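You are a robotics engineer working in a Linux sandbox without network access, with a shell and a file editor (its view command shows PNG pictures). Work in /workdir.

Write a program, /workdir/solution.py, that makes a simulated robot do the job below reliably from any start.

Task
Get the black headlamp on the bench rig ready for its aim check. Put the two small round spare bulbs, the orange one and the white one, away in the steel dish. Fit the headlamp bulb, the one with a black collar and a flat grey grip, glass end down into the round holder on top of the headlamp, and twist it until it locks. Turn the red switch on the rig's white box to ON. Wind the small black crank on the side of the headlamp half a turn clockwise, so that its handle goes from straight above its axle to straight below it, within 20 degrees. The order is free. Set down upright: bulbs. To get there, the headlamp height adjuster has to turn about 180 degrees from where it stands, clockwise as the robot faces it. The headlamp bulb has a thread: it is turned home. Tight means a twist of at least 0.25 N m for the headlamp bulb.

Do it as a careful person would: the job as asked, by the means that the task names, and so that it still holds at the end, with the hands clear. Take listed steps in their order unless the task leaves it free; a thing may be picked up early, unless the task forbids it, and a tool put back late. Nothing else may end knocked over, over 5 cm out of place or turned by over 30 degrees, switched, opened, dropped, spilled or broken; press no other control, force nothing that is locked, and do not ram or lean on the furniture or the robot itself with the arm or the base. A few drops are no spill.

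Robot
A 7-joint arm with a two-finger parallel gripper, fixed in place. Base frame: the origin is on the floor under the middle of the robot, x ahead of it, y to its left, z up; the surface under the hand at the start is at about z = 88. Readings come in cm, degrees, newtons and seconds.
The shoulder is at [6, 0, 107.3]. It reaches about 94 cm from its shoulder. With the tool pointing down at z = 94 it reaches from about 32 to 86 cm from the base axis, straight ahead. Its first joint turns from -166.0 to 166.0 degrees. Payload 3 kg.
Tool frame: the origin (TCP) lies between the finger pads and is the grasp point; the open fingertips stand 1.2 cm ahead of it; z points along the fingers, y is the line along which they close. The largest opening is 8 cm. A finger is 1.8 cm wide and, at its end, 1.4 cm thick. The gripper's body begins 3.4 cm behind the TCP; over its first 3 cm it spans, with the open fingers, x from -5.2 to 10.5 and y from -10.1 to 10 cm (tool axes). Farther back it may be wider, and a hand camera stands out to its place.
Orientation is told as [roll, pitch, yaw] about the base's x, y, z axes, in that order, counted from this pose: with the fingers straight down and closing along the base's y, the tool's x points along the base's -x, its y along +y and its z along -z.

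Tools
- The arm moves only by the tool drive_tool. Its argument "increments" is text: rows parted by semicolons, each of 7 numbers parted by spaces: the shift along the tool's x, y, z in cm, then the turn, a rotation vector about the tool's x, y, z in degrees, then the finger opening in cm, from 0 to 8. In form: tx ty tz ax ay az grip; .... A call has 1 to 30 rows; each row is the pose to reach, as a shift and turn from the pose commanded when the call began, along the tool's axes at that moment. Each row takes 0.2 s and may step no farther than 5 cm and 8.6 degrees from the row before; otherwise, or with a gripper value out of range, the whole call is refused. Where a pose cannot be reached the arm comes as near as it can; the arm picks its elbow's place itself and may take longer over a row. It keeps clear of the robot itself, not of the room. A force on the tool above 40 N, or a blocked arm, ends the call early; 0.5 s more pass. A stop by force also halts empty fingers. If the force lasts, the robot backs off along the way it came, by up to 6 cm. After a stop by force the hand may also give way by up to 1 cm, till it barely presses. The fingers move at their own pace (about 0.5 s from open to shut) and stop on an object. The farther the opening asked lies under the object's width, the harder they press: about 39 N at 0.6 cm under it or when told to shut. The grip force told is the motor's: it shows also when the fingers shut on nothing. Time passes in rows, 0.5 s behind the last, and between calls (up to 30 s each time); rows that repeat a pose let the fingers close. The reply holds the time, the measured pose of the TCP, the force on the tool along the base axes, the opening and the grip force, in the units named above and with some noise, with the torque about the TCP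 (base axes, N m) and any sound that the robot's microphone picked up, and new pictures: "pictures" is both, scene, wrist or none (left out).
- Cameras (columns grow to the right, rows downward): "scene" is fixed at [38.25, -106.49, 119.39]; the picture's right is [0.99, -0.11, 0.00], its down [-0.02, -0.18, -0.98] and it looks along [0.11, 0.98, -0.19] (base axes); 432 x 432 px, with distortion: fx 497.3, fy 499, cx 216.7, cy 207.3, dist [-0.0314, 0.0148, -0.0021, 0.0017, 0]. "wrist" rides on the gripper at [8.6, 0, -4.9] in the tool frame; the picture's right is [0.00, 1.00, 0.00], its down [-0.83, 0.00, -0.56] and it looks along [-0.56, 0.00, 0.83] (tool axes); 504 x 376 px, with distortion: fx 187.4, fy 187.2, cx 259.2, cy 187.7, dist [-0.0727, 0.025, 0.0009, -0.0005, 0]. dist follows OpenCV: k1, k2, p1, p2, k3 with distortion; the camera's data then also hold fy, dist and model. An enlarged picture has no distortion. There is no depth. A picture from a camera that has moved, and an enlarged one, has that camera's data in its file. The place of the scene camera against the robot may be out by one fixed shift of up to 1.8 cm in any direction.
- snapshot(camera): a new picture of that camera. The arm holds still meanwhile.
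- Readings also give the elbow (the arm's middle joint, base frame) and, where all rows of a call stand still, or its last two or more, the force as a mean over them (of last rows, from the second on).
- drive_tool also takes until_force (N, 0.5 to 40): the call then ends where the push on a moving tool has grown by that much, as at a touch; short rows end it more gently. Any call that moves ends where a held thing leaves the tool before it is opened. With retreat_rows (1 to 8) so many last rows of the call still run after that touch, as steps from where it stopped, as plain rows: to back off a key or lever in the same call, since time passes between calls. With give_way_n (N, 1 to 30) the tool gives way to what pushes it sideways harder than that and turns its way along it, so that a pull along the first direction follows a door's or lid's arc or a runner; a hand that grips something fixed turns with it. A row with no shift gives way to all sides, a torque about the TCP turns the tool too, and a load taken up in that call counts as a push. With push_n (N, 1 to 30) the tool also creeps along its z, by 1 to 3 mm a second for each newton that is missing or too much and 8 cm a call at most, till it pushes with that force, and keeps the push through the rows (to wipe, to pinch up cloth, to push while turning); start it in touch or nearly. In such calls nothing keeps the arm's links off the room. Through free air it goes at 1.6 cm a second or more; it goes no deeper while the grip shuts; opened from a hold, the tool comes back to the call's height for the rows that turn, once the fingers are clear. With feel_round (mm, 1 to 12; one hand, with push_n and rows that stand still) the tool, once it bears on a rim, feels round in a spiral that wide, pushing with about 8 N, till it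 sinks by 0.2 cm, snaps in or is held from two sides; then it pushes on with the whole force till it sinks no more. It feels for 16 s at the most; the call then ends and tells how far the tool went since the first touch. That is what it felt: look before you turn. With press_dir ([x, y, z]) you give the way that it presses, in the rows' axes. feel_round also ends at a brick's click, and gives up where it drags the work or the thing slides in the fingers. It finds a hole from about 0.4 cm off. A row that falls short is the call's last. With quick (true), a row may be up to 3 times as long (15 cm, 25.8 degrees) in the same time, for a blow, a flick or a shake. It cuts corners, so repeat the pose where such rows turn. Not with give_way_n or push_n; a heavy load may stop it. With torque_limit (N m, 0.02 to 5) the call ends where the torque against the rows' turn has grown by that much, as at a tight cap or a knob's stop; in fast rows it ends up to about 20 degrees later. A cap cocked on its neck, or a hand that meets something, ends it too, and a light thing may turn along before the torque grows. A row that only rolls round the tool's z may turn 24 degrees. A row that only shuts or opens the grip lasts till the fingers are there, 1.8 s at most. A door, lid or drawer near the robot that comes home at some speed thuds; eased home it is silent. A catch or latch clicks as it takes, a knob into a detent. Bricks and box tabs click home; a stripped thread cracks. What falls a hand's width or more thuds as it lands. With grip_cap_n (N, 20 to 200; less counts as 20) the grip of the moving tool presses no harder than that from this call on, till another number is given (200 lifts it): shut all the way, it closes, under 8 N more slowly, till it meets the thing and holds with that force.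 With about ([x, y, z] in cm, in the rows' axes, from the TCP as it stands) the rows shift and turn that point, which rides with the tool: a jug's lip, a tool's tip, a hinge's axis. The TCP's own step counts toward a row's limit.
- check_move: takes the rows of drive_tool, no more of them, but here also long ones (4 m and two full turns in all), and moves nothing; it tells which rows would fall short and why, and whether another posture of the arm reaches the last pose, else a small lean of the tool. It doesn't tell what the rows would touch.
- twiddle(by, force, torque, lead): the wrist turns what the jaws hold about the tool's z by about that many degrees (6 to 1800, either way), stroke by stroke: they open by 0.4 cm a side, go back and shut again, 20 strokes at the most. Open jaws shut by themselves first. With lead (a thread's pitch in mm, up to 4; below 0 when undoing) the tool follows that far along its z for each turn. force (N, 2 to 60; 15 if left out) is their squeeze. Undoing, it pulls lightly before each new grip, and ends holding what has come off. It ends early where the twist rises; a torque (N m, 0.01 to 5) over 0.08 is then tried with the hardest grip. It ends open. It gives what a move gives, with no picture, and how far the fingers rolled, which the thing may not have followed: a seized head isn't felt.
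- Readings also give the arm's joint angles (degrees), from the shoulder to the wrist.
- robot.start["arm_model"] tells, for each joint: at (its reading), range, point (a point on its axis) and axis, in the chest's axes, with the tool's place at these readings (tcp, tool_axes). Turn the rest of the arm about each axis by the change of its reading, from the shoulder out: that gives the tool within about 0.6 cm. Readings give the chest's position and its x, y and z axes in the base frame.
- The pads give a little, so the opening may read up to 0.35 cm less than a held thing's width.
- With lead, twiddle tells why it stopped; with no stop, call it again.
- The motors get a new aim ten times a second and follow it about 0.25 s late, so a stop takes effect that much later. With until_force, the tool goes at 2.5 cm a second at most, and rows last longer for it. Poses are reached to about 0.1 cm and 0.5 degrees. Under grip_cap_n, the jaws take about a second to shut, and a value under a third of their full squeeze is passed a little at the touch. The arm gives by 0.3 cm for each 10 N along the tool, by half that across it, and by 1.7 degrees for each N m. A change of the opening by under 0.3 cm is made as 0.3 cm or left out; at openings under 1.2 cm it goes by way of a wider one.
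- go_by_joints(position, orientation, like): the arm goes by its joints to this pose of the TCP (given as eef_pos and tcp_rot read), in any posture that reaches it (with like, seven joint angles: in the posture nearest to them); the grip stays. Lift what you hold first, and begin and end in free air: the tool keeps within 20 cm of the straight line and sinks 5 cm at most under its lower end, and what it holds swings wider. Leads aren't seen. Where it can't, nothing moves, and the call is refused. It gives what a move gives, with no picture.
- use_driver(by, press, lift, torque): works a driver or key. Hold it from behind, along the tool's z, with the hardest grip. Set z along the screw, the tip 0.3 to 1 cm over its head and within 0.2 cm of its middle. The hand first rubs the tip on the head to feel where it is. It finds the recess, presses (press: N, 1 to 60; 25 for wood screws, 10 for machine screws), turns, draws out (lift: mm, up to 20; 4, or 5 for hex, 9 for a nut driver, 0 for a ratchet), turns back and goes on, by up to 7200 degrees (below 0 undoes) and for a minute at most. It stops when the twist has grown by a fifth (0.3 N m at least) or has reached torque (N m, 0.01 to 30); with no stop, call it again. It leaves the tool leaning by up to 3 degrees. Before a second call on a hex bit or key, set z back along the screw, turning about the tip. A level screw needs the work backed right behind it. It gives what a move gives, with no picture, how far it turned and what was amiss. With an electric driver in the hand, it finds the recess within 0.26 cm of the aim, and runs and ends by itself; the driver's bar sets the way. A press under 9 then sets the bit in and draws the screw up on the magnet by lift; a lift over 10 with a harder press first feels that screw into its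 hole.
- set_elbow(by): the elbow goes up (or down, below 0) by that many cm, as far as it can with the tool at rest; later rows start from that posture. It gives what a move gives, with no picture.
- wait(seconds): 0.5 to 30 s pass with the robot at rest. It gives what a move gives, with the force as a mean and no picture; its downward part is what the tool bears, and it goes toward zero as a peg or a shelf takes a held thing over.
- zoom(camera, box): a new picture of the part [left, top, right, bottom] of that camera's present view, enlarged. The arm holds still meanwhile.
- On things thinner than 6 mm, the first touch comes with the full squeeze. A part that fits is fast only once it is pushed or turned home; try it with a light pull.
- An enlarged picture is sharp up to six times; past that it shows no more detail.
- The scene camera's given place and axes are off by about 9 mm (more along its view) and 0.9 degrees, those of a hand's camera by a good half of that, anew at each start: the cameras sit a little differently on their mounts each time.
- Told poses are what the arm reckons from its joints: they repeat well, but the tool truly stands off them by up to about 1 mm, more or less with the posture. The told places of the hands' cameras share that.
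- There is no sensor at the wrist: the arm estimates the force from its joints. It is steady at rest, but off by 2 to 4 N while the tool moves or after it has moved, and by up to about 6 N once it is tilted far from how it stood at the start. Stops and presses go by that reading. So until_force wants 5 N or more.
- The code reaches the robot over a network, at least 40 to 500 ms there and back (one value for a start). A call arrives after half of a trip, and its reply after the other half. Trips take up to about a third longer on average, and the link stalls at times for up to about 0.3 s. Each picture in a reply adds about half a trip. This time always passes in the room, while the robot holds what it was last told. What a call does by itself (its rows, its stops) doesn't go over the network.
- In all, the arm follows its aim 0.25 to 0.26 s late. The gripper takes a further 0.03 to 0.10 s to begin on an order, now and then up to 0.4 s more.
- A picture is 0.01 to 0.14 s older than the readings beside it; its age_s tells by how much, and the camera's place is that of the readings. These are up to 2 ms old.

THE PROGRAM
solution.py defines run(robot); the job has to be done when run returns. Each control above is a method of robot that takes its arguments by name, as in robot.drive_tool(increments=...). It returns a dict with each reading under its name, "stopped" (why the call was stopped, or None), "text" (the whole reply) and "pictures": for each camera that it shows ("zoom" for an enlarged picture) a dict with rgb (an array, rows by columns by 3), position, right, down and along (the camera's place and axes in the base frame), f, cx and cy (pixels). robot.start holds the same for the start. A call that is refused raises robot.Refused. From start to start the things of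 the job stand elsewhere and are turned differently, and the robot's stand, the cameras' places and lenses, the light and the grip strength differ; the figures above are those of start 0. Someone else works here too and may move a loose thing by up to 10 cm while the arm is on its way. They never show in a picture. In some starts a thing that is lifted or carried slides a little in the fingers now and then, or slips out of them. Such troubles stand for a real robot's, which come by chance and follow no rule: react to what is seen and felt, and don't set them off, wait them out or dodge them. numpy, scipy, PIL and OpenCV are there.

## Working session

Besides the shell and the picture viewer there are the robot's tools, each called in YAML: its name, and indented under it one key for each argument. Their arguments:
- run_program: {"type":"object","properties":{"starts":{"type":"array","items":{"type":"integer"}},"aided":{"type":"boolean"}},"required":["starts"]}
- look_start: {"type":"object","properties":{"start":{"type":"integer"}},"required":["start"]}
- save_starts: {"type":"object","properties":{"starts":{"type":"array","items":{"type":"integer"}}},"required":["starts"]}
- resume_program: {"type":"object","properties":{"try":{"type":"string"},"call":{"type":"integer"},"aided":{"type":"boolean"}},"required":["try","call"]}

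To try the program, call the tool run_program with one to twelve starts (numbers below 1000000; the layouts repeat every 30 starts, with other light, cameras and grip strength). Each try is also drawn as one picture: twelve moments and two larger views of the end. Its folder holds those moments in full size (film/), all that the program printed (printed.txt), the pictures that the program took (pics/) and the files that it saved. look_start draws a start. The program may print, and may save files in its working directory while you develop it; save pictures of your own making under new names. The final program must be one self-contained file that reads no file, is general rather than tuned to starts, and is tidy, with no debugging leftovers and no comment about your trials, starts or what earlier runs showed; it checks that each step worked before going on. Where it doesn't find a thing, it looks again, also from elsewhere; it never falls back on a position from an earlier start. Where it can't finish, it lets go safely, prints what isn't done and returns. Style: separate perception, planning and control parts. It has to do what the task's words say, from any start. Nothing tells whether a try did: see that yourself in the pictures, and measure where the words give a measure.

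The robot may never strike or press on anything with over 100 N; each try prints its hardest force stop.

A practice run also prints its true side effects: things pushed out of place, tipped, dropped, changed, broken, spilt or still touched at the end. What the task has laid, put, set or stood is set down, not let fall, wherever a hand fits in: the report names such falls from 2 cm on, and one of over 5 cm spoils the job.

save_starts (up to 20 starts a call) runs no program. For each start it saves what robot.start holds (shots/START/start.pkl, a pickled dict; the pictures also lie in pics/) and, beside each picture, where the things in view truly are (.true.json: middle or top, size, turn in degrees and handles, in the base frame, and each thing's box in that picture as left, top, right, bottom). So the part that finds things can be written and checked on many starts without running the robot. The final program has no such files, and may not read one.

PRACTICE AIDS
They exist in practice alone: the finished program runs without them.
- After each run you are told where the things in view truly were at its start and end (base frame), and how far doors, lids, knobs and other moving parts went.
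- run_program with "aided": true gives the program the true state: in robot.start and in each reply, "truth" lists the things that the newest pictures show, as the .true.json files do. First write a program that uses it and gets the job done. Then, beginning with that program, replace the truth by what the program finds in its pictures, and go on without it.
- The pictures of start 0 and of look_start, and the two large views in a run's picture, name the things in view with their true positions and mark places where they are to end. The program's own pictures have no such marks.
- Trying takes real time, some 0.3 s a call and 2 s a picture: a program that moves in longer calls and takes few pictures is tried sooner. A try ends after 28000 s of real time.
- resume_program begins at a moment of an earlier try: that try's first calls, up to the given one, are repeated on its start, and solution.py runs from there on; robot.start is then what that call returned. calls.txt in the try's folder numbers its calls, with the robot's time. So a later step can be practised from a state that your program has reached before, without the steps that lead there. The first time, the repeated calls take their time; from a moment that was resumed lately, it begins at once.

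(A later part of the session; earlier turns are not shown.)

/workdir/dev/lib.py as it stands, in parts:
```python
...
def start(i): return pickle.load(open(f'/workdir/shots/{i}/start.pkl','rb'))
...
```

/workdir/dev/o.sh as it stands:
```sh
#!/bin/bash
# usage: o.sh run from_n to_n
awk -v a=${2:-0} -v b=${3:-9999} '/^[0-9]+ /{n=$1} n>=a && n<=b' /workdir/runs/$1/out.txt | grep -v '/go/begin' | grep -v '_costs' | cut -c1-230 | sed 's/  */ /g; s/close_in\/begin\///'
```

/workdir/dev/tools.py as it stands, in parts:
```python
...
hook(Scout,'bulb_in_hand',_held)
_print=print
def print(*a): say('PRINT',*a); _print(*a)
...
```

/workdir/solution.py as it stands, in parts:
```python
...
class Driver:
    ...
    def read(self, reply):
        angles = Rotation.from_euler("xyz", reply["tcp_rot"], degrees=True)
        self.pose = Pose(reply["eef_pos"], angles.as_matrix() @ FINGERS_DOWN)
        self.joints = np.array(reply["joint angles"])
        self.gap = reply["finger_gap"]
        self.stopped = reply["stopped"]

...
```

run_program:
  starts: [0,33,34,36,38,39]
  aided: true

```text
start 0: the program crashed; ended at 0 s after 0 calls; force stops 0; side effects: none; picture: runs/014_start0/film.png
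truly, at the start (base frame, cm): indicator bulb middle [35.2, 2.7, 89.2], turned 111.0 degrees; steel parts dish middle [48.9, -34.2, 90.1], turned -159.0 degrees; brake light bulb middle [64.3, -1.9, 89.2], turned 85.0 degrees; headlamp bulb holder middle [82.0, -15.0, 106.4], turned 90.0 degrees; headlamp rig switch middle [66.7, -49.0, 96.0], turned to 0.0 degrees (shut 0.0, open 90.0); headlamp height adjuster middle [65.6, -16.0, 101.3], turned to -0.0 degrees (shut 0.0, open 360.0); headlamp bulb middle [50.0, -20.0, 91.1], turned -90.0 degrees; headlamp reflector middle [79.3, -24.4, 99.0], turned to -0.0 degrees (shut 0.0, open 360.0); alternator load dial middle [61.7, 9.5, 97.0], turned to 0.0 degrees (shut 0.0, open 120.0)
truly, at the end (base frame, cm): indicator bulb middle [35.2, 2.7, 89.2], turned 111.0 degrees; steel parts dish middle [48.9, -34.2, 90.1], turned -159.0 degrees; brake light bulb middle [64.3, -1.9, 89.2], turned 85.0 degrees; headlamp bulb holder middle [82.0, -15.0, 106.4], turned 90.0 degrees; headlamp rig switch middle [66.7, -49.0, 96.0], turned to 0.0 degrees (shut 0.0, open 90.0); headlamp height adjuster middle [65.6, -16.0, 101.3], turned to -0.0 degrees (shut 0.0, open 360.0); headlamp bulb middle [50.0, -20.0, 91.1], turned -90.0 degrees; headlamp reflector middle [79.3, -24.4, 99.0], turned to -0.0 degrees (shut 0.0, open 360.0); alternator load dial middle [61.7, 9.5, 97.0], turned to 0.0 degrees (shut 0.0, open 120.0)
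truly, parts that move: headlamp rig switch turns from 0 (shut) to 90 (open) degrees: 0 at the start, 0 to 0 on the way, 0 at the end; headlamp height adjuster turns from 0 (shut) to 360 (open) degrees: -0 at the start, -0 to -0 on the way, -0 at the end; headlamp reflector turns from 0 (shut) to 360 (open) degrees: -0 at the start, -0 to -0 on the way, -0 at the end; alternator load dial turns from 0 (shut) to 120 (open) degrees: 0 at the start, 0 to 0 on the way, 0 at the end
Traceback (most recent call last):
  File "solution.py", line 1821, in run
    robot=Spy(robot)
  File "solution.py", line 1768, in __init__
    def __init__(s,robot): s.r=robot; s.start=robot.start; s.Refused=robot.Refused; s.t=0; s.n=0; s.last=robot.start; s.note(robot.start,'start',{})
                                                                                                                      ~~~~~~^^^^^^^^^^^^^^^^^^^^^^^^
  File "solution.py", line 1778, in note
    say(s.n,'%.0fs'%s.t,w,name[:2],P.p,'az%.0f l%.0f'%(wrap(heading(P.R[:,1])-90),np.degrees(np.arccos(min(1,-P.R[2,2])))),'F',(np.array(l.get('mean force',l['ft_force']))@rig.R).round(0),'T',np.array(l['ft_torque'])@rig.R,'g',l['finger_gap'],l['finger_force'],*extra)
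    ~~~^^^^^^^^^^^^^^^^^^^^^^^^^^^^^^^^^^^^^^^^^^^^^^^^^^^^^^^^^^^^^^^^^^^^^^^^^^^^^^^^^^^^^^^^^^^^^^^^^^^^^^^^^^^^^^^^^^^^^^^^^^^^^^^^^^^^^^^^^^^^^^^^^^^^^^^^^^^^^^^^^^^^^^^^^^^^^^^^^^^^^^^^^^^^^^^^^^^^^^^^^^^^^^^^^^^^^^^^^^^^^^^^^^^^^^^^^^^^^^^^^^^^^^^^^^^^^^^^^^^^^
  File "solution.py", line 1751, in say
    def say(*a): print(*a,file=OUT,flush=True)
                 ~~~~~^^^^^^^^^^^^^^^^^^^^^^^^
TypeError: print() got an unexpected keyword argument 'file'

start 33: the program crashed; ended at 0 s after 0 calls; force stops 0; side effects: none; picture: runs/014_start33/film.png
truly, at the start (base frame, cm): indicator bulb middle [18.2, 47.7, 89.2], turned 60.0 degrees; steel parts dish middle [53.2, 16.8, 90.1], turned 47.0 degrees; brake light bulb middle [32.0, 42.1, 89.2], turned 90.0 degrees; headlamp bulb holder middle [65.1, 50.9, 106.4], turned 135.0 degrees; headlamp rig switch middle [78.3, 16.0, 96.0], turned to 0.0 degrees (shut 0.0, open 90.0); headlamp height adjuster middle [54.2, 38.6, 101.3], turned to -0.0 degrees (shut 0.0, open 360.0); headlamp bulb middle [46.0, 24.7, 91.1], turned -45.0 degrees; headlamp reflector middle [69.8, 42.3, 99.0], turned to -0.0 degrees (shut 0.0, open 360.0)
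truly, at the end (base frame, cm): indicator bulb middle [18.2, 47.7, 89.2], turned 60.0 degrees; steel parts dish middle [53.2, 16.8, 90.1], turned 47.0 degrees; brake light bulb middle [32.0, 42.1, 89.2], turned 90.0 degrees; headlamp bulb holder middle [65.1, 50.9, 106.4], turned 135.0 degrees; headlamp rig switch middle [78.3, 16.0, 96.0], turned to 0.0 degrees (shut 0.0, open 90.0); headlamp height adjuster middle [54.2, 38.6, 101.3], turned to -0.0 degrees (shut 0.0, open 360.0); headlamp bulb middle [46.0, 24.7, 91.1], turned -45.0 degrees; headlamp reflector middle [69.8, 42.3, 99.0], turned to -0.0 degrees (shut 0.0, open 360.0)
truly, parts that move: headlamp rig switch turns from 0 (shut) to 90 (open) degrees: 0 at the start, 0 to 0 on the way, 0 at the end; headlamp height adjuster turns from 0 (shut) to 360 (open) degrees: -0 at the start, -0 to -0 on the way, -0 at the end; headlamp reflector turns from 0 (shut) to 360 (open) degrees: -0 at the start, -0 to -0 on the way, -0 at the end
Traceback (most recent call last):
  File "solution.py", line 1821, in run
    robot=Spy(robot)
  File "solution.py", line 1768, in __init__
    def __init__(s,robot): s.r=robot; s.start=robot.start; s.Refused=robot.Refused; s.t=0; s.n=0; s.last=robot.start; s.note(robot.start,'start',{})
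                                                                                                                      ~~~~~~^^^^^^^^^^^^^^^^^^^^^^^^
  File "solution.py", line 1778, in note
    say(s.n,'%.0fs'%s.t,w,name[:2],P.p,'az%.0f l%.0f'%(wrap(heading(P.R[:,1])-90),np.degrees(np.arccos(min(1,-P.R[2,2])))),'F',(np.array(l.get('mean force',l['ft_force']))@rig.R).round(0),'T',np.array(l['ft_torque'])@rig.R,'g',l['finger_gap'],l['finger_force'],*extra)
    ~~~^^^^^^^^^^^^^^^^^^^^^^^^^^^^^^^^^^^^^^^^^^^^^^^^^^^^^^^^^^^^^^^^^^^^^^^^^^^^^^^^^^^^^^^^^^^^^^^^^^^^^^^^^^^^^^^^^^^^^^^^^^^^^^^^^^^^^^^^^^^^^^^^^^^^^^^^^^^^^^^^^^^^^^^^^^^^^^^^^^^^^^^^^^^^^^^^^^^^^^^^^^^^^^^^^^^^^^^^^^^^^^^^^^^^^^^^^^^^^^^^^^^^^^^^^^^^^^^^^^^^^
  File "solution.py", line 1751, in say
    def say(*a): print(*a,file=OUT,flush=True)
                 ~~~~~^^^^^^^^^^^^^^^^^^^^^^^^
TypeError: print() got an unexpected keyword argument 'file'

start 34: the program crashed; ended at 0 s after 0 calls; force stops 0; side effects: none; picture: runs/014_start34/film.png
truly, at the start (base frame, cm): indicator bulb middle [40.9, -17.1, 89.2], turned 132.0 degrees; steel parts dish middle [41.6, -35.3, 90.1], turned -179.0 degrees; brake light bulb middle [41.0, 24.9, 89.2], turned 30.0 degrees; headlamp bulb holder middle [82.0, -5.0, 106.4], turned 90.0 degrees; headlamp rig switch middle [66.7, -39.0, 96.0], turned to 0.0 degrees (shut 0.0, open 90.0); headlamp height adjuster middle [65.6, -6.0, 101.3], turned to -0.0 degrees (shut 0.0, open 360.0); belt tension knob middle [61.7, 29.0, 106.0], turned to -0.0 degrees (shut 0.0, open 90.0); alternator load dial middle [61.7, 19.5, 97.0], turned to 0.0 degrees (shut 0.0, open 120.0); alternator rig switch middle [61.7, 29.0, 97.0], turned to 0.0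 degrees (shut 0.0, open 90.0)
truly, at the end (base frame, cm): indicator bulb middle [40.9, -17.1, 89.2], turned 132.0 degrees; steel parts dish middle [41.6, -35.3, 90.1], turned -179.0 degrees; brake light bulb middle [41.0, 24.9, 89.2], turned 30.0 degrees; headlamp bulb holder middle [82.0, -5.0, 106.4], turned 90.0 degrees; headlamp rig switch middle [66.7, -39.0, 96.0], turned to 0.0 degrees (shut 0.0, open 90.0); headlamp height adjuster middle [65.6, -6.0, 101.3], turned to -0.0 degrees (shut 0.0, open 360.0); belt tension knob middle [61.7, 29.0, 106.0], turned to -0.0 degrees (shut 0.0, open 90.0); alternator load dial middle [61.7, 19.5, 97.0], turned to 0.0 degrees (shut 0.0, open 120.0); alternator rig switch middle [61.7, 29.0, 97.0], turned to 0.0 degrees (shut 0.0, open 90.0)
truly, parts that move: headlamp rig switch turns from 0 (shut) to 90 (open) degrees: 0 at the start, 0 to 0 on the way, 0 at the end; headlamp height adjuster turns from 0 (shut) to 360 (open) degrees: -0 at the start, -0 to -0 on the way, -0 at the end; belt tension knob turns from 0 (shut) to 90 (open) degrees: -0 at the start, -0 to -0 on the way, -0 at the end; alternator load dial turns from 0 (shut) to 120 (open) degrees: 0 at the start, 0 to 0 on the way, 0 at the end; alternator rig switch turns from 0 (shut) to 90 (open) degrees: 0 at the start, 0 to 0 on the way, 0 at the end
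Traceback (most recent call last):
  File "solution.py", line 1821, in run
    robot=Spy(robot)
  File "solution.py", line 1768, in __init__
    def __init__(s,robot): s.r=robot; s.start=robot.start; s.Refused=robot.Refused; s.t=0; s.n=0; s.last=robot.start; s.note(robot.start,'start',{})
                                                                                                                      ~~~~~~^^^^^^^^^^^^^^^^^^^^^^^^
  File "solution.py", line 1778, in note
    say(s.n,'%.0fs'%s.t,w,name[:2],P.p,'az%.0f l%.0f'%(wrap(heading(P.R[:,1])-90),np.degrees(np.arccos(min(1,-P.R[2,2])))),'F',(np.array(l.get('mean force',l['ft_force']))@rig.R).round(0),'T',np.array(l['ft_torque'])@rig.R,'g',l['finger_gap'],l['finger_force'],*extra)
    ~~~^^^^^^^^^^^^^^^^^^^^^^^^^^^^^^^^^^^^^^^^^^^^^^^^^^^^^^^^^^^^^^^^^^^^^^^^^^^^^^^^^^^^^^^^^^^^^^^^^^^^^^^^^^^^^^^^^^^^^^^^^^^^^^^^^^^^^^^^^^^^^^^^^^^^^^^^^^^^^^^^^^^^^^^^^^^^^^^^^^^^^^^^^^^^^^^^^^^^^^^^^^^^^^^^^^^^^^^^^^^^^^^^^^^^^^^^^^^^^^^^^^^^^^^^^^^^^^^^^^^^^
  File "solution.py", line 1751, in say
    def say(*a): print(*a,file=OUT,flush=True)
                 ~~~~~^^^^^^^^^^^^^^^^^^^^^^^^
TypeError: print() got an unexpected keyword argument 'file'

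start 36: the program crashed; ended at 0 s after 0 calls; force stops 0; side effects: none; picture: runs/014_start36/film.png
truly, at the start (base frame, cm): indicator bulb middle [43.7, -13.5, 89.2], turned -70.0 degrees; steel parts dish middle [57.0, -28.2, 90.1], turned 164.0 degrees; brake light bulb middle [50.8, 13.0, 89.2], turned 90.0 degrees; headlamp bulb holder middle [82.0, -5.0, 106.4], turned 90.0 degrees; headlamp rig switch middle [66.7, -39.0, 96.0], turned to 0.0 degrees (shut 0.0, open 90.0); headlamp height adjuster middle [65.6, -6.0, 101.3], turned to -0.0 degrees (shut 0.0, open 360.0); belt tension knob middle [61.7, 29.0, 106.0], turned to -0.0 degrees (shut 0.0, open 90.0); alternator rig switch middle [61.7, 29.0, 97.0], turned to 0.0 degrees (shut 0.0, open 90.0); alternator load dial middle [61.7, 19.5, 97.0], turned to 0.0 degrees (shut 0.0, open 120.0); rig alternator pulley middle [70.0, 46.0, 99.5], turned to 0.0 degrees (shut 0.0, open 360.0); alternator side of the belt middle [69.5, 51.5, 102.6], turned to -0.0 degrees (shut 0.0, open 13.0); belt guard middle [66.0, 56.7, 102.3], turned to 0.0 degrees (shut 0.0, open 100.0); alternator plug middle [82.0, 46.0, 109.5], turned 90.0 degrees; belt jockey roller middle [70.7, 57.0, 100.6], slid to -0.0 (shut 0.0, open 2.5); motor side of the belt middle [69.5, 62.5, 104.5], turned to -0.0 degrees (shut 0.0, open 13.0)
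truly, at the end (base frame, cm): indicator bulb middle [43.7, -13.5, 89.2], turned -70.0 degrees; steel parts dish middle [57.0, -28.2, 90.1], turned 164.0 degrees; brake light bulb middle [50.8, 13.0, 89.2], turned 90.0 degrees; headlamp bulb holder middle [82.0, -5.0, 106.4], turned 90.0 degrees; headlamp rig switch middle [66.7, -39.0, 96.0], turned to 0.0 degrees (shut 0.0, open 90.0); headlamp height adjuster middle [65.6, -6.0, 101.3], turned to -0.0 degrees (shut 0.0, open 360.0); belt tension knob middle [61.7, 29.0, 106.0], turned to -0.0 degrees (shut 0.0, open 90.0); alternator rig switch middle [61.7, 29.0, 97.0], turned to 0.0 degrees (shut 0.0, open 90.0); alternator load dial middle [61.7, 19.5, 97.0], turned to 0.0 degrees (shut 0.0, open 120.0); rig alternator pulley middle [70.0, 46.0, 99.5], turned to 0.0 degrees (shut 0.0, open 360.0); alternator side of the belt middle [69.5, 51.5, 102.6], turned to -0.0 degrees (shut 0.0, open 13.0); belt guard middle [66.0, 56.7, 102.3], turned to 0.0 degrees (shut 0.0, open 100.0); alternator plug middle [82.0, 46.0, 109.5], turned 90.0 degrees; belt jockey roller middle [70.7, 57.0, 100.6], slid to -0.0 (shut 0.0, open 2.5); motor side of the belt middle [69.5, 62.5, 104.5], turned to -0.0 degrees (shut 0.0, open 13.0)
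truly, parts that move: headlamp rig switch turns from 0 (shut) to 90 (open) degrees: 0 at the start, 0 to 0 on the way, 0 at the end; headlamp height adjuster turns from 0 (shut) to 360 (open) degrees: -0 at the start, -0 to -0 on the way, -0 at the end; belt tension knob turns from 0 (shut) to 90 (open) degrees: -0 at the start, -0 to -0 on the way, -0 at the end; alternator rig switch turns from 0 (shut) to 90 (open) degrees: 0 at the start, 0 to 0 on the way, 0 at the end; alternator load dial turns from 0 (shut) to 120 (open) degrees: 0 at the start, 0 to 0 on the way, 0 at the end; rig alternator pulley turns from 0 (shut) to 360 (open) degrees: 0 at the start, 0 to 0 on the way, 0 at the end; alternator side of the belt turns from 0 (shut) to 13 (open) degrees: -0 at the start, -0 to -0 on the way, -0 at the end; belt guard turns from 0 (shut) to 100 (open) degrees: 0 at the start, 0 to 0 on the way, 0 at the end
Traceback (most recent call last):
  File "solution.py", line 1821, in run
    robot=Spy(robot)
  File "solution.py", line 1768, in __init__
    def __init__(s,robot): s.r=robot; s.start=robot.start; s.Refused=robot.Refused; s.t=0; s.n=0; s.last=robot.start; s.note(robot.start,'start',{})
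                                                                                                                      ~~~~~~^^^^^^^^^^^^^^^^^^^^^^^^
  File "solution.py", line 1778, in note
    say(s.n,'%.0fs'%s.t,w,name[:2],P.p,'az%.0f l%.0f'%(wrap(heading(P.R[:,1])-90),np.degrees(np.arccos(min(1,-P.R[2,2])))),'F',(np.array(l.get('mean force',l['ft_force']))@rig.R).round(0),'T',np.array(l['ft_torque'])@rig.R,'g',l['finger_gap'],l['finger_force'],*extra)
    ~~~^^^^^^^^^^^^^^^^^^^^^^^^^^^^^^^^^^^^^^^^^^^^^^^^^^^^^^^^^^^^^^^^^^^^^^^^^^^^^^^^^^^^^^^^^^^^^^^^^^^^^^^^^^^^^^^^^^^^^^^^^^^^^^^^^^^^^^^^^^^^^^^^^^^^^^^^^^^^^^^^^^^^^^^^^^^^^^^^^^^^^^^^^^^^^^^^^^^^^^^^^^^^^^^^^^^^^^^^^^^^^^^^^^^^^^^^^^^^^^^^^^^^^^^^^^^^^^^^^^^^^
  File "solution.py", line 1751, in say
    def say(*a): print(*a,file=OUT,flush=True)
                 ~~~~~^^^^^^^^^^^^^^^^^^^^^^^^
TypeError: print() got an unexpected keyword argument 'file'

start 38: the program crashed; ended at 0 s after 0 calls; force stops 0; side effects: none; picture: runs/014_start38/film.png
truly, at the start (base frame, cm): indicator bulb middle [16.8, 37.0, 89.2], turned -60.0 degrees; steel parts dish middle [53.5, 22.3, 90.1], turned 49.0 degrees; brake light bulb middle [30.4, 53.3, 89.2], turned 25.0 degrees; headlamp bulb holder middle [58.0, 58.0, 106.4], turned 135.0 degrees; headlamp rig switch middle [71.2, 23.1, 96.0], turned to 0.0 degrees (shut 0.0, open 90.0); headlamp height adjuster middle [47.1, 45.7, 101.3], turned to -0.0 degrees (shut 0.0, open 360.0); headlamp bulb middle [38.9, 31.8, 91.1], turned -45.0 degrees
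truly, at the end (base frame, cm): indicator bulb middle [16.8, 37.0, 89.2], turned -60.0 degrees; steel parts dish middle [53.5, 22.3, 90.1], turned 49.0 degrees; brake light bulb middle [30.4, 53.3, 89.2], turned 25.0 degrees; headlamp bulb holder middle [58.0, 58.0, 106.4], turned 135.0 degrees; headlamp rig switch middle [71.2, 23.1, 96.0], turned to 0.0 degrees (shut 0.0, open 90.0); headlamp height adjuster middle [47.1, 45.7, 101.3], turned to -0.0 degrees (shut 0.0, open 360.0); headlamp bulb middle [38.9, 31.8, 91.1], turned -45.0 degrees
truly, parts that move: headlamp rig switch turns from 0 (shut) to 90 (open) degrees: 0 at the start, 0 to 0 on the way, 0 at the end; headlamp height adjuster turns from 0 (shut) to 360 (open) degrees: -0 at the start, -0 to -0 on the way, -0 at the end
Traceback (most recent call last):
  File "solution.py", line 1821, in run
    robot=Spy(robot)
  File "solution.py", line 1768, in __init__
    def __init__(s,robot): s.r=robot; s.start=robot.start; s.Refused=robot.Refused; s.t=0; s.n=0; s.last=robot.start; s.note(robot.start,'start',{})
                                                                                                                      ~~~~~~^^^^^^^^^^^^^^^^^^^^^^^^
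  File "solution.py", line 1778, in note
    say(s.n,'%.0fs'%s.t,w,name[:2],P.p,'az%.0f l%.0f'%(wrap(heading(P.R[:,1])-90),np.degrees(np.arccos(min(1,-P.R[2,2])))),'F',(np.array(l.get('mean force',l['ft_force']))@rig.R).round(0),'T',np.array(l['ft_torque'])@rig.R,'g',l['finger_gap'],l['finger_force'],*extra)
    ~~~^^^^^^^^^^^^^^^^^^^^^^^^^^^^^^^^^^^^^^^^^^^^^^^^^^^^^^^^^^^^^^^^^^^^^^^^^^^^^^^^^^^^^^^^^^^^^^^^^^^^^^^^^^^^^^^^^^^^^^^^^^^^^^^^^^^^^^^^^^^^^^^^^^^^^^^^^^^^^^^^^^^^^^^^^^^^^^^^^^^^^^^^^^^^^^^^^^^^^^^^^^^^^^^^^^^^^^^^^^^^^^^^^^^^^^^^^^^^^^^^^^^^^^^^^^^^^^^^^^^^^
  File "solution.py", line 1751, in say
    def say(*a): print(*a,file=OUT,flush=True)
                 ~~~~~^^^^^^^^^^^^^^^^^^^^^^^^
TypeError: print() got an unexpected keyword argument 'file'

start 39: the program crashed; ended at 0 s after 0 calls; force stops 0; side effects: none; picture: runs/014_start39/film.png
truly, at the start (base frame, cm): indicator bulb middle [16.3, 40.9, 89.2], turned 5.0 degrees; steel parts dish middle [63.0, 17.9, 90.1], turned -66.0 degrees; brake light bulb middle [29.2, 50.1, 89.2], turned -169.0 degrees; headlamp bulb holder middle [65.1, 50.9, 106.4], turned 135.0 degrees; headlamp rig switch middle [78.3, 16.0, 96.0], turned to 0.0 degrees (shut 0.0, open 90.0); headlamp height adjuster middle [54.2, 38.6, 101.3], turned to -0.0 degrees (shut 0.0, open 360.0)
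truly, at the end (base frame, cm): indicator bulb middle [16.3, 40.9, 89.2], turned 5.0 degrees; steel parts dish middle [63.0, 17.9, 90.1], turned -66.0 degrees; brake light bulb middle [29.2, 50.1, 89.2], turned -169.0 degrees; headlamp bulb holder middle [65.1, 50.9, 106.4], turned 135.0 degrees; headlamp rig switch middle [78.3, 16.0, 96.0], turned to 0.0 degrees (shut 0.0, open 90.0); headlamp height adjuster middle [54.2, 38.6, 101.3], turned to -0.0 degrees (shut 0.0, open 360.0)
truly, parts that move: headlamp rig switch turns from 0 (shut) to 90 (open) degrees: 0 at the start, 0 to 0 on the way, 0 at the end; headlamp height adjuster turns from 0 (shut) to 360 (open) degrees: -0 at the start, -0 to -0 on the way, -0 at the end
Traceback (most recent call last):
  File "solution.py", line 1821, in run
    robot=Spy(robot)
  File "solution.py", line 1768, in __init__
    def __init__(s,robot): s.r=robot; s.start=robot.start; s.Refused=robot.Refused; s.t=0; s.n=0; s.last=robot.start; s.note(robot.start,'start',{})
                                                                                                                      ~~~~~~^^^^^^^^^^^^^^^^^^^^^^^^
  File "solution.py", line 1778, in note
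    say(s.n,'%.0fs'%s.t,w,name[:2],P.p,'az%.0f l%.0f'%(wrap(heading(P.R[:,1])-90),np.degrees(np.arccos(min(1,-P.R[2,2])))),'F',(np.array(l.get('mean force',l['ft_force']))@rig.R).round(0),'T',np.array(l['ft_torque'])@rig.R,'g',l['finger_gap'],l['finger_force'],*extra)
    ~~~^^^^^^^^^^^^^^^^^^^^^^^^^^^^^^^^^^^^^^^^^^^^^^^^^^^^^^^^^^^^^^^^^^^^^^^^^^^^^^^^^^^^^^^^^^^^^^^^^^^^^^^^^^^^^^^^^^^^^^^^^^^^^^^^^^^^^^^^^^^^^^^^^^^^^^^^^^^^^^^^^^^^^^^^^^^^^^^^^^^^^^^^^^^^^^^^^^^^^^^^^^^^^^^^^^^^^^^^^^^^^^^^^^^^^^^^^^^^^^^^^^^^^^^^^^^^^^^^^^^^^
  File "solution.py", line 1751, in say
    def say(*a): print(*a,file=OUT,flush=True)
                 ~~~~~^^^^^^^^^^^^^^^^^^^^^^^^
TypeError: print() got an unexpected keyword argument 'file'
```

```bash
cd /workdir && sed -i "s/^def say(\*a): print(\*a,file=OUT,flush=True)/import builtins\ndef say(*a): builtins.print(*a,file=OUT,flush=True)/" dev/tools.py && sed -i "s/^_print=print/_print=builtins.print/" dev/tools.py && cat > dev/mk.sh <<'EOF'
#!/bin/bash
# build solution.py with the dev logger (+ extra files) and smoke-test it
cd /workdir; cat src/*.py dev/tools.py "$@" > solution.py
cd /tmp && python3 - <<'PY'
import pickle,runpy,ast,builtins
src=open('/workdir/solution.py').read(); g=runpy.run_path('/workdir/solution.py')
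tree=ast.parse(src); known=set(g)|set(dir(builtins))
for n in ast.walk(tree):
    if isinstance(n,ast.Name) and isinstance(n.ctx,ast.Store): known.add(n.id)
    if isinstance(n,ast.arg): known.add(n.arg)
    if isinstance(n,(ast.FunctionDef,)): known.add(n.name)
    if isinstance(n,ast.ExceptHandler): known.add(n.name)
print('unknown names:',{n.id for n in ast.walk(tree) if isinstance(n,ast.Name)}-known)
class R:
    Refused=KeyError; start=pickle.load(open('/workdir/shots/0/start.pkl','rb'))
    def __getattr__(s,n): raise KeyError('smoke')
g['run'](R())
PY
EOF
chmod +x dev/mk.sh; dev/mk.sh
```

```text
unknown names: set()
Nothing is done: drive_tool was refused ('smoke').
```

run_program:
  starts: [0]
  aided: true

```text
start 0: the program ran to its end; ended at 296 s after 131 calls; force stops 1, the hardest at 50 N; side effects: none; picture: runs/015_start0/film.png
truly, at the start (base frame, cm): indicator bulb middle [35.2, 2.7, 89.2], turned 111.0 degrees; steel parts dish middle [48.9, -34.2, 90.1], turned -159.0 degrees; brake light bulb middle [64.3, -1.9, 89.2], turned 85.0 degrees; headlamp bulb holder middle [82.0, -15.0, 106.4], turned 90.0 degrees; headlamp rig switch middle [66.7, -49.0, 96.0], turned to 0.0 degrees (shut 0.0, open 90.0); headlamp height adjuster middle [65.6, -16.0, 101.3], turned to -0.0 degrees (shut 0.0, open 360.0); headlamp bulb middle [50.0, -20.0, 91.1], turned -90.0 degrees; headlamp reflector middle [79.3, -24.4, 99.0], turned to -0.0 degrees (shut 0.0, open 360.0); alternator load dial middle [61.7, 9.5, 97.0], turned to 0.0 degrees (shut 0.0, open 120.0)
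truly, at the end (base frame, cm): indicator bulb middle [35.2, 2.7, 89.2], turned 111.0 degrees; steel parts dish middle [48.9, -34.2, 90.1], turned -159.0 degrees; brake light bulb middle [45.7, -34.1, 90.6], turned 0.0 degrees; headlamp bulb holder middle [82.0, -15.0, 106.4], turned 90.0 degrees; headlamp rig switch middle [66.7, -49.0, 96.0], turned to 90.0 degrees (shut 0.0, open 90.0); headlamp height adjuster middle [65.6, -15.9, 96.7], turned to 181.1 degrees (shut 0.0, open 360.0); headlamp bulb middle [82.0, -15.0, 108.4], turned 140.0 degrees; headlamp reflector middle [79.3, -24.4, 99.0], turned to 0.2 degrees (shut 0.0, open 360.0)
truly, parts that move: headlamp rig switch turns from 0 (shut) to 90 (open) degrees: 0 at the start, 0 to 90 on the way, 90 at the end; headlamp height adjuster turns from 0 (shut) to 360 (open) degrees: -0 at the start, -1.8 to 181.1 on the way, 181.1 at the end; headlamp reflector turns from 0 (shut) to 360 (open) degrees: -0 at the start, -0 to 0.2 on the way, 0.2 at the end; alternator load dial turns from 0 (shut) to 120 (open) degrees: 0 at the start, 0 to 0 on the way, 0 at the end; battery load tester load 10 s button slides from 0 (shut) to 6 (open) mm: -0 at the start, -0 to -0 on the way, -0 at the end; belt tension knob turns from 0 (shut) to 90 (open) degrees: -0 at the start, -0 to -0 on the way, -0 at the end; alternator rig switch turns from 0 (shut) to 90 (open) degrees: 0 at the start, 0 to 0 on the way, 0 at the end; rig alternator pulley turns from 0 (shut) to 360 (open) degrees: 0 at the start, 0 to 0 on the way, 0 at the end
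Trying to put the orange bulb away: there is no clear way for the hand.
Trying to put the orange bulb away: there is no clear way for the hand.
Trying to put the orange bulb away: there is no clear way for the hand.
Trying to put the white bulb away: there is no clear way for the hand.
Trying to put the white bulb away: there is no clear way for the hand.
Trying to put the white bulb away: there is no clear way for the hand.
Trying to put the orange bulb away: the arm finds no posture to take the orange bulb.
Trying to put the orange bulb away: the arm finds no posture to take the orange bulb.
Trying to put the orange bulb away: the arm finds no posture to take the orange bulb.
Trying to put the orange bulb away: the arm finds no posture to take the orange bulb.
Trying to put the orange bulb away: the arm finds no posture to take the orange bulb.
Trying to put the orange bulb away: the arm finds no posture to take the orange bulb.
Not done: put the orange bulb away.
```

```bash
cd /workdir && dev/o.sh 015_start0 28 95 | cut -c1-190 | uniq
```

```text
29 64s fit_bulb/travel dr [-32.08 -5.17 100.47] az92 l20 F [1. 2. 0.] T [-0.35 0.11 -0.24] g 7.99 0.0
 recognise headlamp bulb [0.65] 
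 NOTE headlamp bulb [-32. -5.15 88. ] 91 err [0.03 0.02 0. ] 1 tilt 0
31 66s fit_bulb/take/reach/set_fingers dr [-32.08 -5.18 100.46] az92 l20 F [1. 2. 0.] T [-0.37 0.12 -0.24] g 4.0 0.1
32 70s fit_bulb/take/reach dr [-32.03 -5.21 93.42] az91 l20 F [-1. 1. 2.] T [-0.21 -0.2 -0.28] g 4.0 0.0
33 71s fit_bulb/take/set_fingers dr [-32.02 -5.22 93.49] az91 l20 F [-0. 2. 2.] T [-0.24 -0.17 -0.34] g 1.19 38.8
34 73s fit_bulb/take/back_out dr [-32.03 -5.18 100.5 ] az91 l20 F [-1. 2. -1.] T [-0.19 0.02 -0.08] g 1.19 38.9
 plan ['line_up_bulb', 'begin'] c0.0 cl1.6
35 79s fit_bulb/line_up_bulb/begin/travel dr [ -0.09 -0.08 115.16] az50 l20 F [-0. 1. 0.] T [-0.24 -0.01 -0.21] g 1.19 39.0
 held_bulb [0.57, 0.59, 0.59, 0.59, 0.58, 0.59] 
 HELD [ 0.04 -0.02 0.01] [-0. -0.59 0. ] true-seen [-0. 0.08 -0.07] tilt 0
37 81s fit_bulb/seat_bulb/settle dr [ -0.05 -0.07 113.59] az50 l20 F [1. 1. 0.] T [-0.18 0.16 0.06] g 1.19 39.1
38 82s fit_bulb/seat_bulb/settle dr [ -0.04 -0.06 113.57] az50 l19 F [ 1. 0. -0.] T [-0.12 0.17 0.08] g 1.19 38.5
39 87s fit_bulb/seat_bulb dr [ -0.01 0. 110.99] az50 l19 F [2. 2. 1.] T [-0.15 -0.1 -0.02] g 1.19 38.8 stopped in row 22: the force on the tool changed by as much as was asked; the commanded
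40 90s fit_bulb/seat_bulb dr [ -0.01 0. 110.99] az50 l20 F [6. 3. 2.] T [-0.49 0.18 -0.02] g 1.19 38.5
41 92s fit_bulb/twist_bulb dr [ 0.02 -0.02 110.96] az30 l20 F [5. 4. 1.] T [-0.42 0.13 -0.16] g 1.19 38.8
42 93s fit_bulb/twist_bulb dr [ 0.05 -0.04 110.94] az10 l20 F [ 6. 2. -1.] T [-0.21 0.18 -0.05] g 1.19 38.7
43 95s fit_bulb/twist_bulb dr [ 0.05 -0.08 110.92] az-10 l20 F [4. 1. 0.] T [-0.26 -0.04 -0.32] g 1.19 39.4
44 97s fit_bulb/twist_bulb dr [ 0.03 -0.12 110.87] az-30 l20 F [ 5. 0. -0.] T [-0.41 -0.02 -0.1 ] g 1.19 38.3
45 98s fit_bulb/twist_bulb dr [ 0.02 -0.13 110.87] az-34 l20 F [ 4. -1. -0.] T [-0.33 -0.06 -0.04] g 1.19 39.0
46 99s fit_bulb/twist_bulb dr [ 0.02 -0.13 110.87] az-36 l20 F [ 4. -2. 1.] T [-0.35 -0.06 0.02] g 1.19 39.3
47 100s fit_bulb/twist_bulb dr [ 0.02 -0.14 110.86] az-38 l19 F [ 5. -2. 0.] T [-0.5 0.02 0.09] g 1.19 38.9
48 101s fit_bulb/twist_bulb dr [ 0.01 -0.14 110.86] az-40 l20 F [ 4. -3. -1.] T [-0.31 -0.03 0.11] g 1.19 39.1
49 102s fit_bulb/twist_bulb dr [ 0. -0.13 110.86] az-41 l19 F [ 6. -3. 0.] T [-0.25 0.1 0.23] g 1.22 38.9
50 103s fit_bulb/twist_bulb dr [ -0.01 -0.13 110.86] az-43 l19 F [ 5. -2. 0.] T [-0.3 0.12 0.6 ] g 1.27 39.2
51 104s fit_bulb/twist_bulb dr [ -0.02 -0.12 110.86] az-44 l19 F [ 4. -0. -1.] T [-0.19 -0.05 0.83] g 1.3 38.5
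52 105s fit_bulb/release/set_fingers dr [ -0.1 -0.01 110.99] az-46 l19 F [ 2. 1. -0.] T [-0.28 0.08 -0.08] g 3.59 0.1
53 107s fit_bulb dr [ -0.12 -0.02 114.88] az-46 l19 F [2. 1. 1.] T [-0.19 -0.02 -0.23] g 3.59 0.1
 plan ['close_in', 'begin'] c6.8 cl2.6
PRINT Trying to put the orange bulb away: there is no clear way for the hand.
 plan ['close_in', 'begin'] c6.8 cl2.6
PRINT Trying to put the orange bulb away: there is no clear way for the hand.
 plan ['close_in', 'begin'] c6.8 cl2.6
PRINT Trying to put the orange bulb away: there is no clear way for the hand.
 plan ['close_in', 'begin'] c7.6 cl0.5
54 126s put_away/pick_spare/travel dr [-32. 11.65 99.39] az83 l13 F [0. 2. 1.] T [-0.55 -0.07 -0.16] g 3.59 0.0
55 128s put_away/pick_spare/travel dr [-18.65 12.59 98.04] az95 l13 F [-1. 2. 0.] T [-0.39 -0.15 -0.24] g 3.59 0.1
 recognise white bulb [0.59] 
 NOTE white bulb [-17.64 14.24 89.22] 87 err [ 0.03 -0.04 0. ] 1 tilt 0
57 129s put_away/pick_spare/take/reach/set_fingers dr [-18.65 12.58 98.05] az94 l13 F [-1. 2. 1.] T [-0.38 -0.14 -0.23] g 3.89 0.1
58 133s put_away/pick_spare/take/reach dr [-17.72 14.19 90.09] az95 l13 F [1. 1. 0.] T [-0.45 0.01 -0.16] g 3.89 0.1
59 135s put_away/pick_spare/take/set_fingers dr [-17.73 14.17 90.1 ] az95 l13 F [0. 1. 0.] T [-0.4 -0.01 -0.16] g 2.4 18.7
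60 137s put_away/pick_spare/take/back_out dr [-18.49 13.03 96.21] az95 l13 F [1. 2. 0.] T [-0.33 -0. -0.38] g 2.4 18.8
 plan ['close_in', 'begin'] c2.3 cl1.3
PRINT Trying to put the white bulb away: there is no clear way for the hand.
 plan ['close_in', 'begin'] c2.3 cl1.3
PRINT Trying to put the white bulb away: there is no clear way for the hand.
 plan ['close_in', 'begin'] c2.3 cl1.3
PRINT Trying to put the white bulb away: there is no clear way for the hand.
 plan ['lay_aside', 'begin'] c0.0 cl4.1
61 146s free_the_hand/lay_aside/begin/travel dr [-33.12 5.18 95.09] az8 l13 F [-0. 3. 0.] T [-0.34 -0.06 -0.19] g 2.4 18.9
62 150s free_the_hand/lay_aside/set_down dr [-33.11 5.23 90.18] az8 l13 F [-0. 3. 1.] T [-0.18 -0.07 -0.05] g 2.4 19.1
63 151s free_the_hand/lay_aside/set_down/release/set_fingers dr [-33.11 5.23 90.09] az8 l13 F [-0. 2. 1.] T [-0.14 -0.08 -0.09] g 4.4 0.1
64 152s free_the_hand/lay_aside/set_down dr [-33.09 5.21 95.16] az8 l13 F [ 1. 2. -0.] T [-0.22 0.04 -0.17] g 4.4 0.0
 axle_angle [0.77, 0.77, 0.77, 0.19] -37.74083274835925
 plan ['turn_switch', 'begin'] c1.3 cl1.4
67 159s turn_switch/begin/travel dr [-20.56 -31.77 99.6 ] az-0 l52 F [1. 3. 0.] T [-0.09 0.06 -0.24] g 4.4 0.1
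68 160s turn_switch/work/reach/set_fingers dr [-20.57 -31.76 99.6 ] az-0 l52 F [ 1. 2. -0.] T [-0.1 0.05 -0.23] g 4.0 0.1
69 163s turn_switch/work/reach dr [-17.11 -33.57 96.47] az-0 l52 F [-1. 2. 0.] T [-0.12 -0.07 -0.2 ] g 4.0 0.0
70 164s turn_switch/work/set_fingers dr [-17.17 -33.81 96.63] az-0 l52 F [-0. 0. 0.] T [-0.12 -0.15 -0.45] g 1.05 39.2 stops so far: 1, the hardest at 50 N stopped in row 1: the force on the
71 168s turn_switch/work dr [-17.19 -34.6 96.54] az-0 l61 F [-4. 4. 2.] T [-0.55 0.37 0.05] g 1.08 39.1 heard: click stops so far: 1, the hardest at 50 N
72 170s turn_switch/work/set_fingers dr [-17.19 -34.61 96.53] az-0 l61 F [1. 2. 2.] T [-0.24 0.2 -0.26] g 3.97 0.0 stops so far: 1, the hardest at 50 N
73 172s turn_switch/work dr [-20.8 -37.33 99.09] az0 l62 F [ 3. 1. -1.] T [-0.05 -0.07 -0.21] g 3.97 0.1 stops so far: 1, the hardest at 50 N
 axle_angle [0.41, 0.77, 0.77, 0.77] 41.227361911074674
 axle_angle [0.55, 0.56, 0.53, 0.53, 0.53] 0.5428627892334859
 plan ['wind_crank', 'begin'] c0.3 cl1.4
78 182s wind_crank/begin/travel dr [-23.17 1.24 106.67] az-0 l45 F [1. 2. 1.] T [ 0.01 -0.1 -0.08] g 3.97 0.0 stops so far: 1, the hardest at 50 N
79 183s wind_crank/work/reach/set_fingers dr [-23.16 1.24 106.67] az0 l45 F [1. 2. 1.] T [ 0.01 -0.11 -0.09] g 4.56 0.0 stops so far: 1, the hardest at 50 N
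80 186s wind_crank/work/reach dr [-20.01 -1.03 102.79] az0 l45 F [1. 2. 1.] T [-0.18 -0.04 -0.31] g 4.56 0.1 stops so far: 1, the hardest at 50 N
81 187s wind_crank/work/set_fingers dr [-20. -1.05 102.81] az-0 l45 F [1. 2. 1.] T [-0.14 0.13 -0.26] g 2.13 39.1 stops so far: 1, the hardest at 50 N
82 191s wind_crank/work dr [-20.01 -4.33 101.04] az0 l45 F [ 3. -0. 3.] T [-0.28 -0. -0.34] g 2.13 38.9 stops so far: 1, the hardest at 50 N
83 192s wind_crank/work/set_fingers dr [-20.02 -4.27 100.9 ] az0 l45 F [2. 1. 2.] T [-0.27 0.08 -0.29] g 4.54 0.0 stops so far: 1, the hardest at 50 N
84 194s wind_crank/work dr [-23.14 -6.53 104.75] az0 l45 F [1. 3. 0.] T [-0.18 0.17 -0.29] g 4.54 0.0 stops so far: 1, the hardest at 50 N
 plan ['wind_crank', 'begin'] c0.3 cl1.4
85 197s wind_crank/begin/travel dr [-23.17 -1.99 104.8 ] az-0 l45 F [ 1. 2. -0.] T [ 0.17 0.03 -0.26] g 4.54 0.1 stops so far: 1, the hardest at 50 N
86 198s wind_crank/work/reach/set_fingers dr [-23.17 -2. 104.79] az0 l45 F [ 1. 1. -0.] T [ 0.19 0.02 -0.26] g 4.54 0.0 stops so far: 1, the hardest at 50 N
87 201s wind_crank/work/reach dr [-19.99 -4.24 100.82] az-0 l45 F [0. 2. 1.] T [ 0.11 -0.08 -0.1 ] g 4.54 0.1 stops so far: 1, the hardest at 50 N
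88 202s wind_crank/work/set_fingers dr [-20.01 -4.49 100.9 ] az-0 l45 F [ 1. -1. 1.] T [-0.2 -0.28 -0.17] g 2.13 39.2 stops so far: 1, the hardest at 50 N
89 206s wind_crank/work dr [-20.01 -4.39 97.03] az0 l45 F [ 1. -3. 1.] T [-0.3 0.26 0.14] g 2.13 38.8 stops so far: 1, the hardest at 50 N
90 208s wind_crank/work/set_fingers dr [-20.01 -4.39 97.02] az0 l45 F [1. 1. 1.] T [-0.25 -0. -0.12] g 4.51 0.0 stops so far: 1, the hardest at 50 N
91 210s wind_crank/work dr [-23.18 -6.51 101. ] az0 l45 F [2. 3. 2.] T [-0.34 0.06 -0.39] g 4.51 0.0 stops so far: 1, the hardest at 50 N
 plan ['wind_crank', 'begin'] c0.3 cl1.4
92 213s wind_crank/begin/travel dr [-23.17 -1.93 100.93] az-0 l45 F [ 1. 2. -0.] T [-0.14 -0.17 -0.16] g 4.51 0.0 stops so far: 1, the hardest at 50 N
93 215s wind_crank/begin/swivel/set_posture go [-23.12 -2. 100.96] az-0 l45 F [-0. 3. 0.] T [-0.17 -0.27 -0.21] g 4.51 0.1 stops so far: 1, the hardest at 50 N
94 216s wind_crank/begin/swivel/set_posture go [-23.13 -1.99 100.98] az-0 l45 F [1. 1. 0.] T [-0.02 -0.18 -0.11] g 4.51 0.1 stops so far: 1, the hardest at 50 N
95 218s wind_crank/begin/swivel/set_posture go [-23.13 -1.98 100.98] az-0 l45 F [1. 1. 0.] T [ 0. -0.18 -0.1 ] g 4.51 0.1 stops so far: 1, the hardest at 50 N
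```

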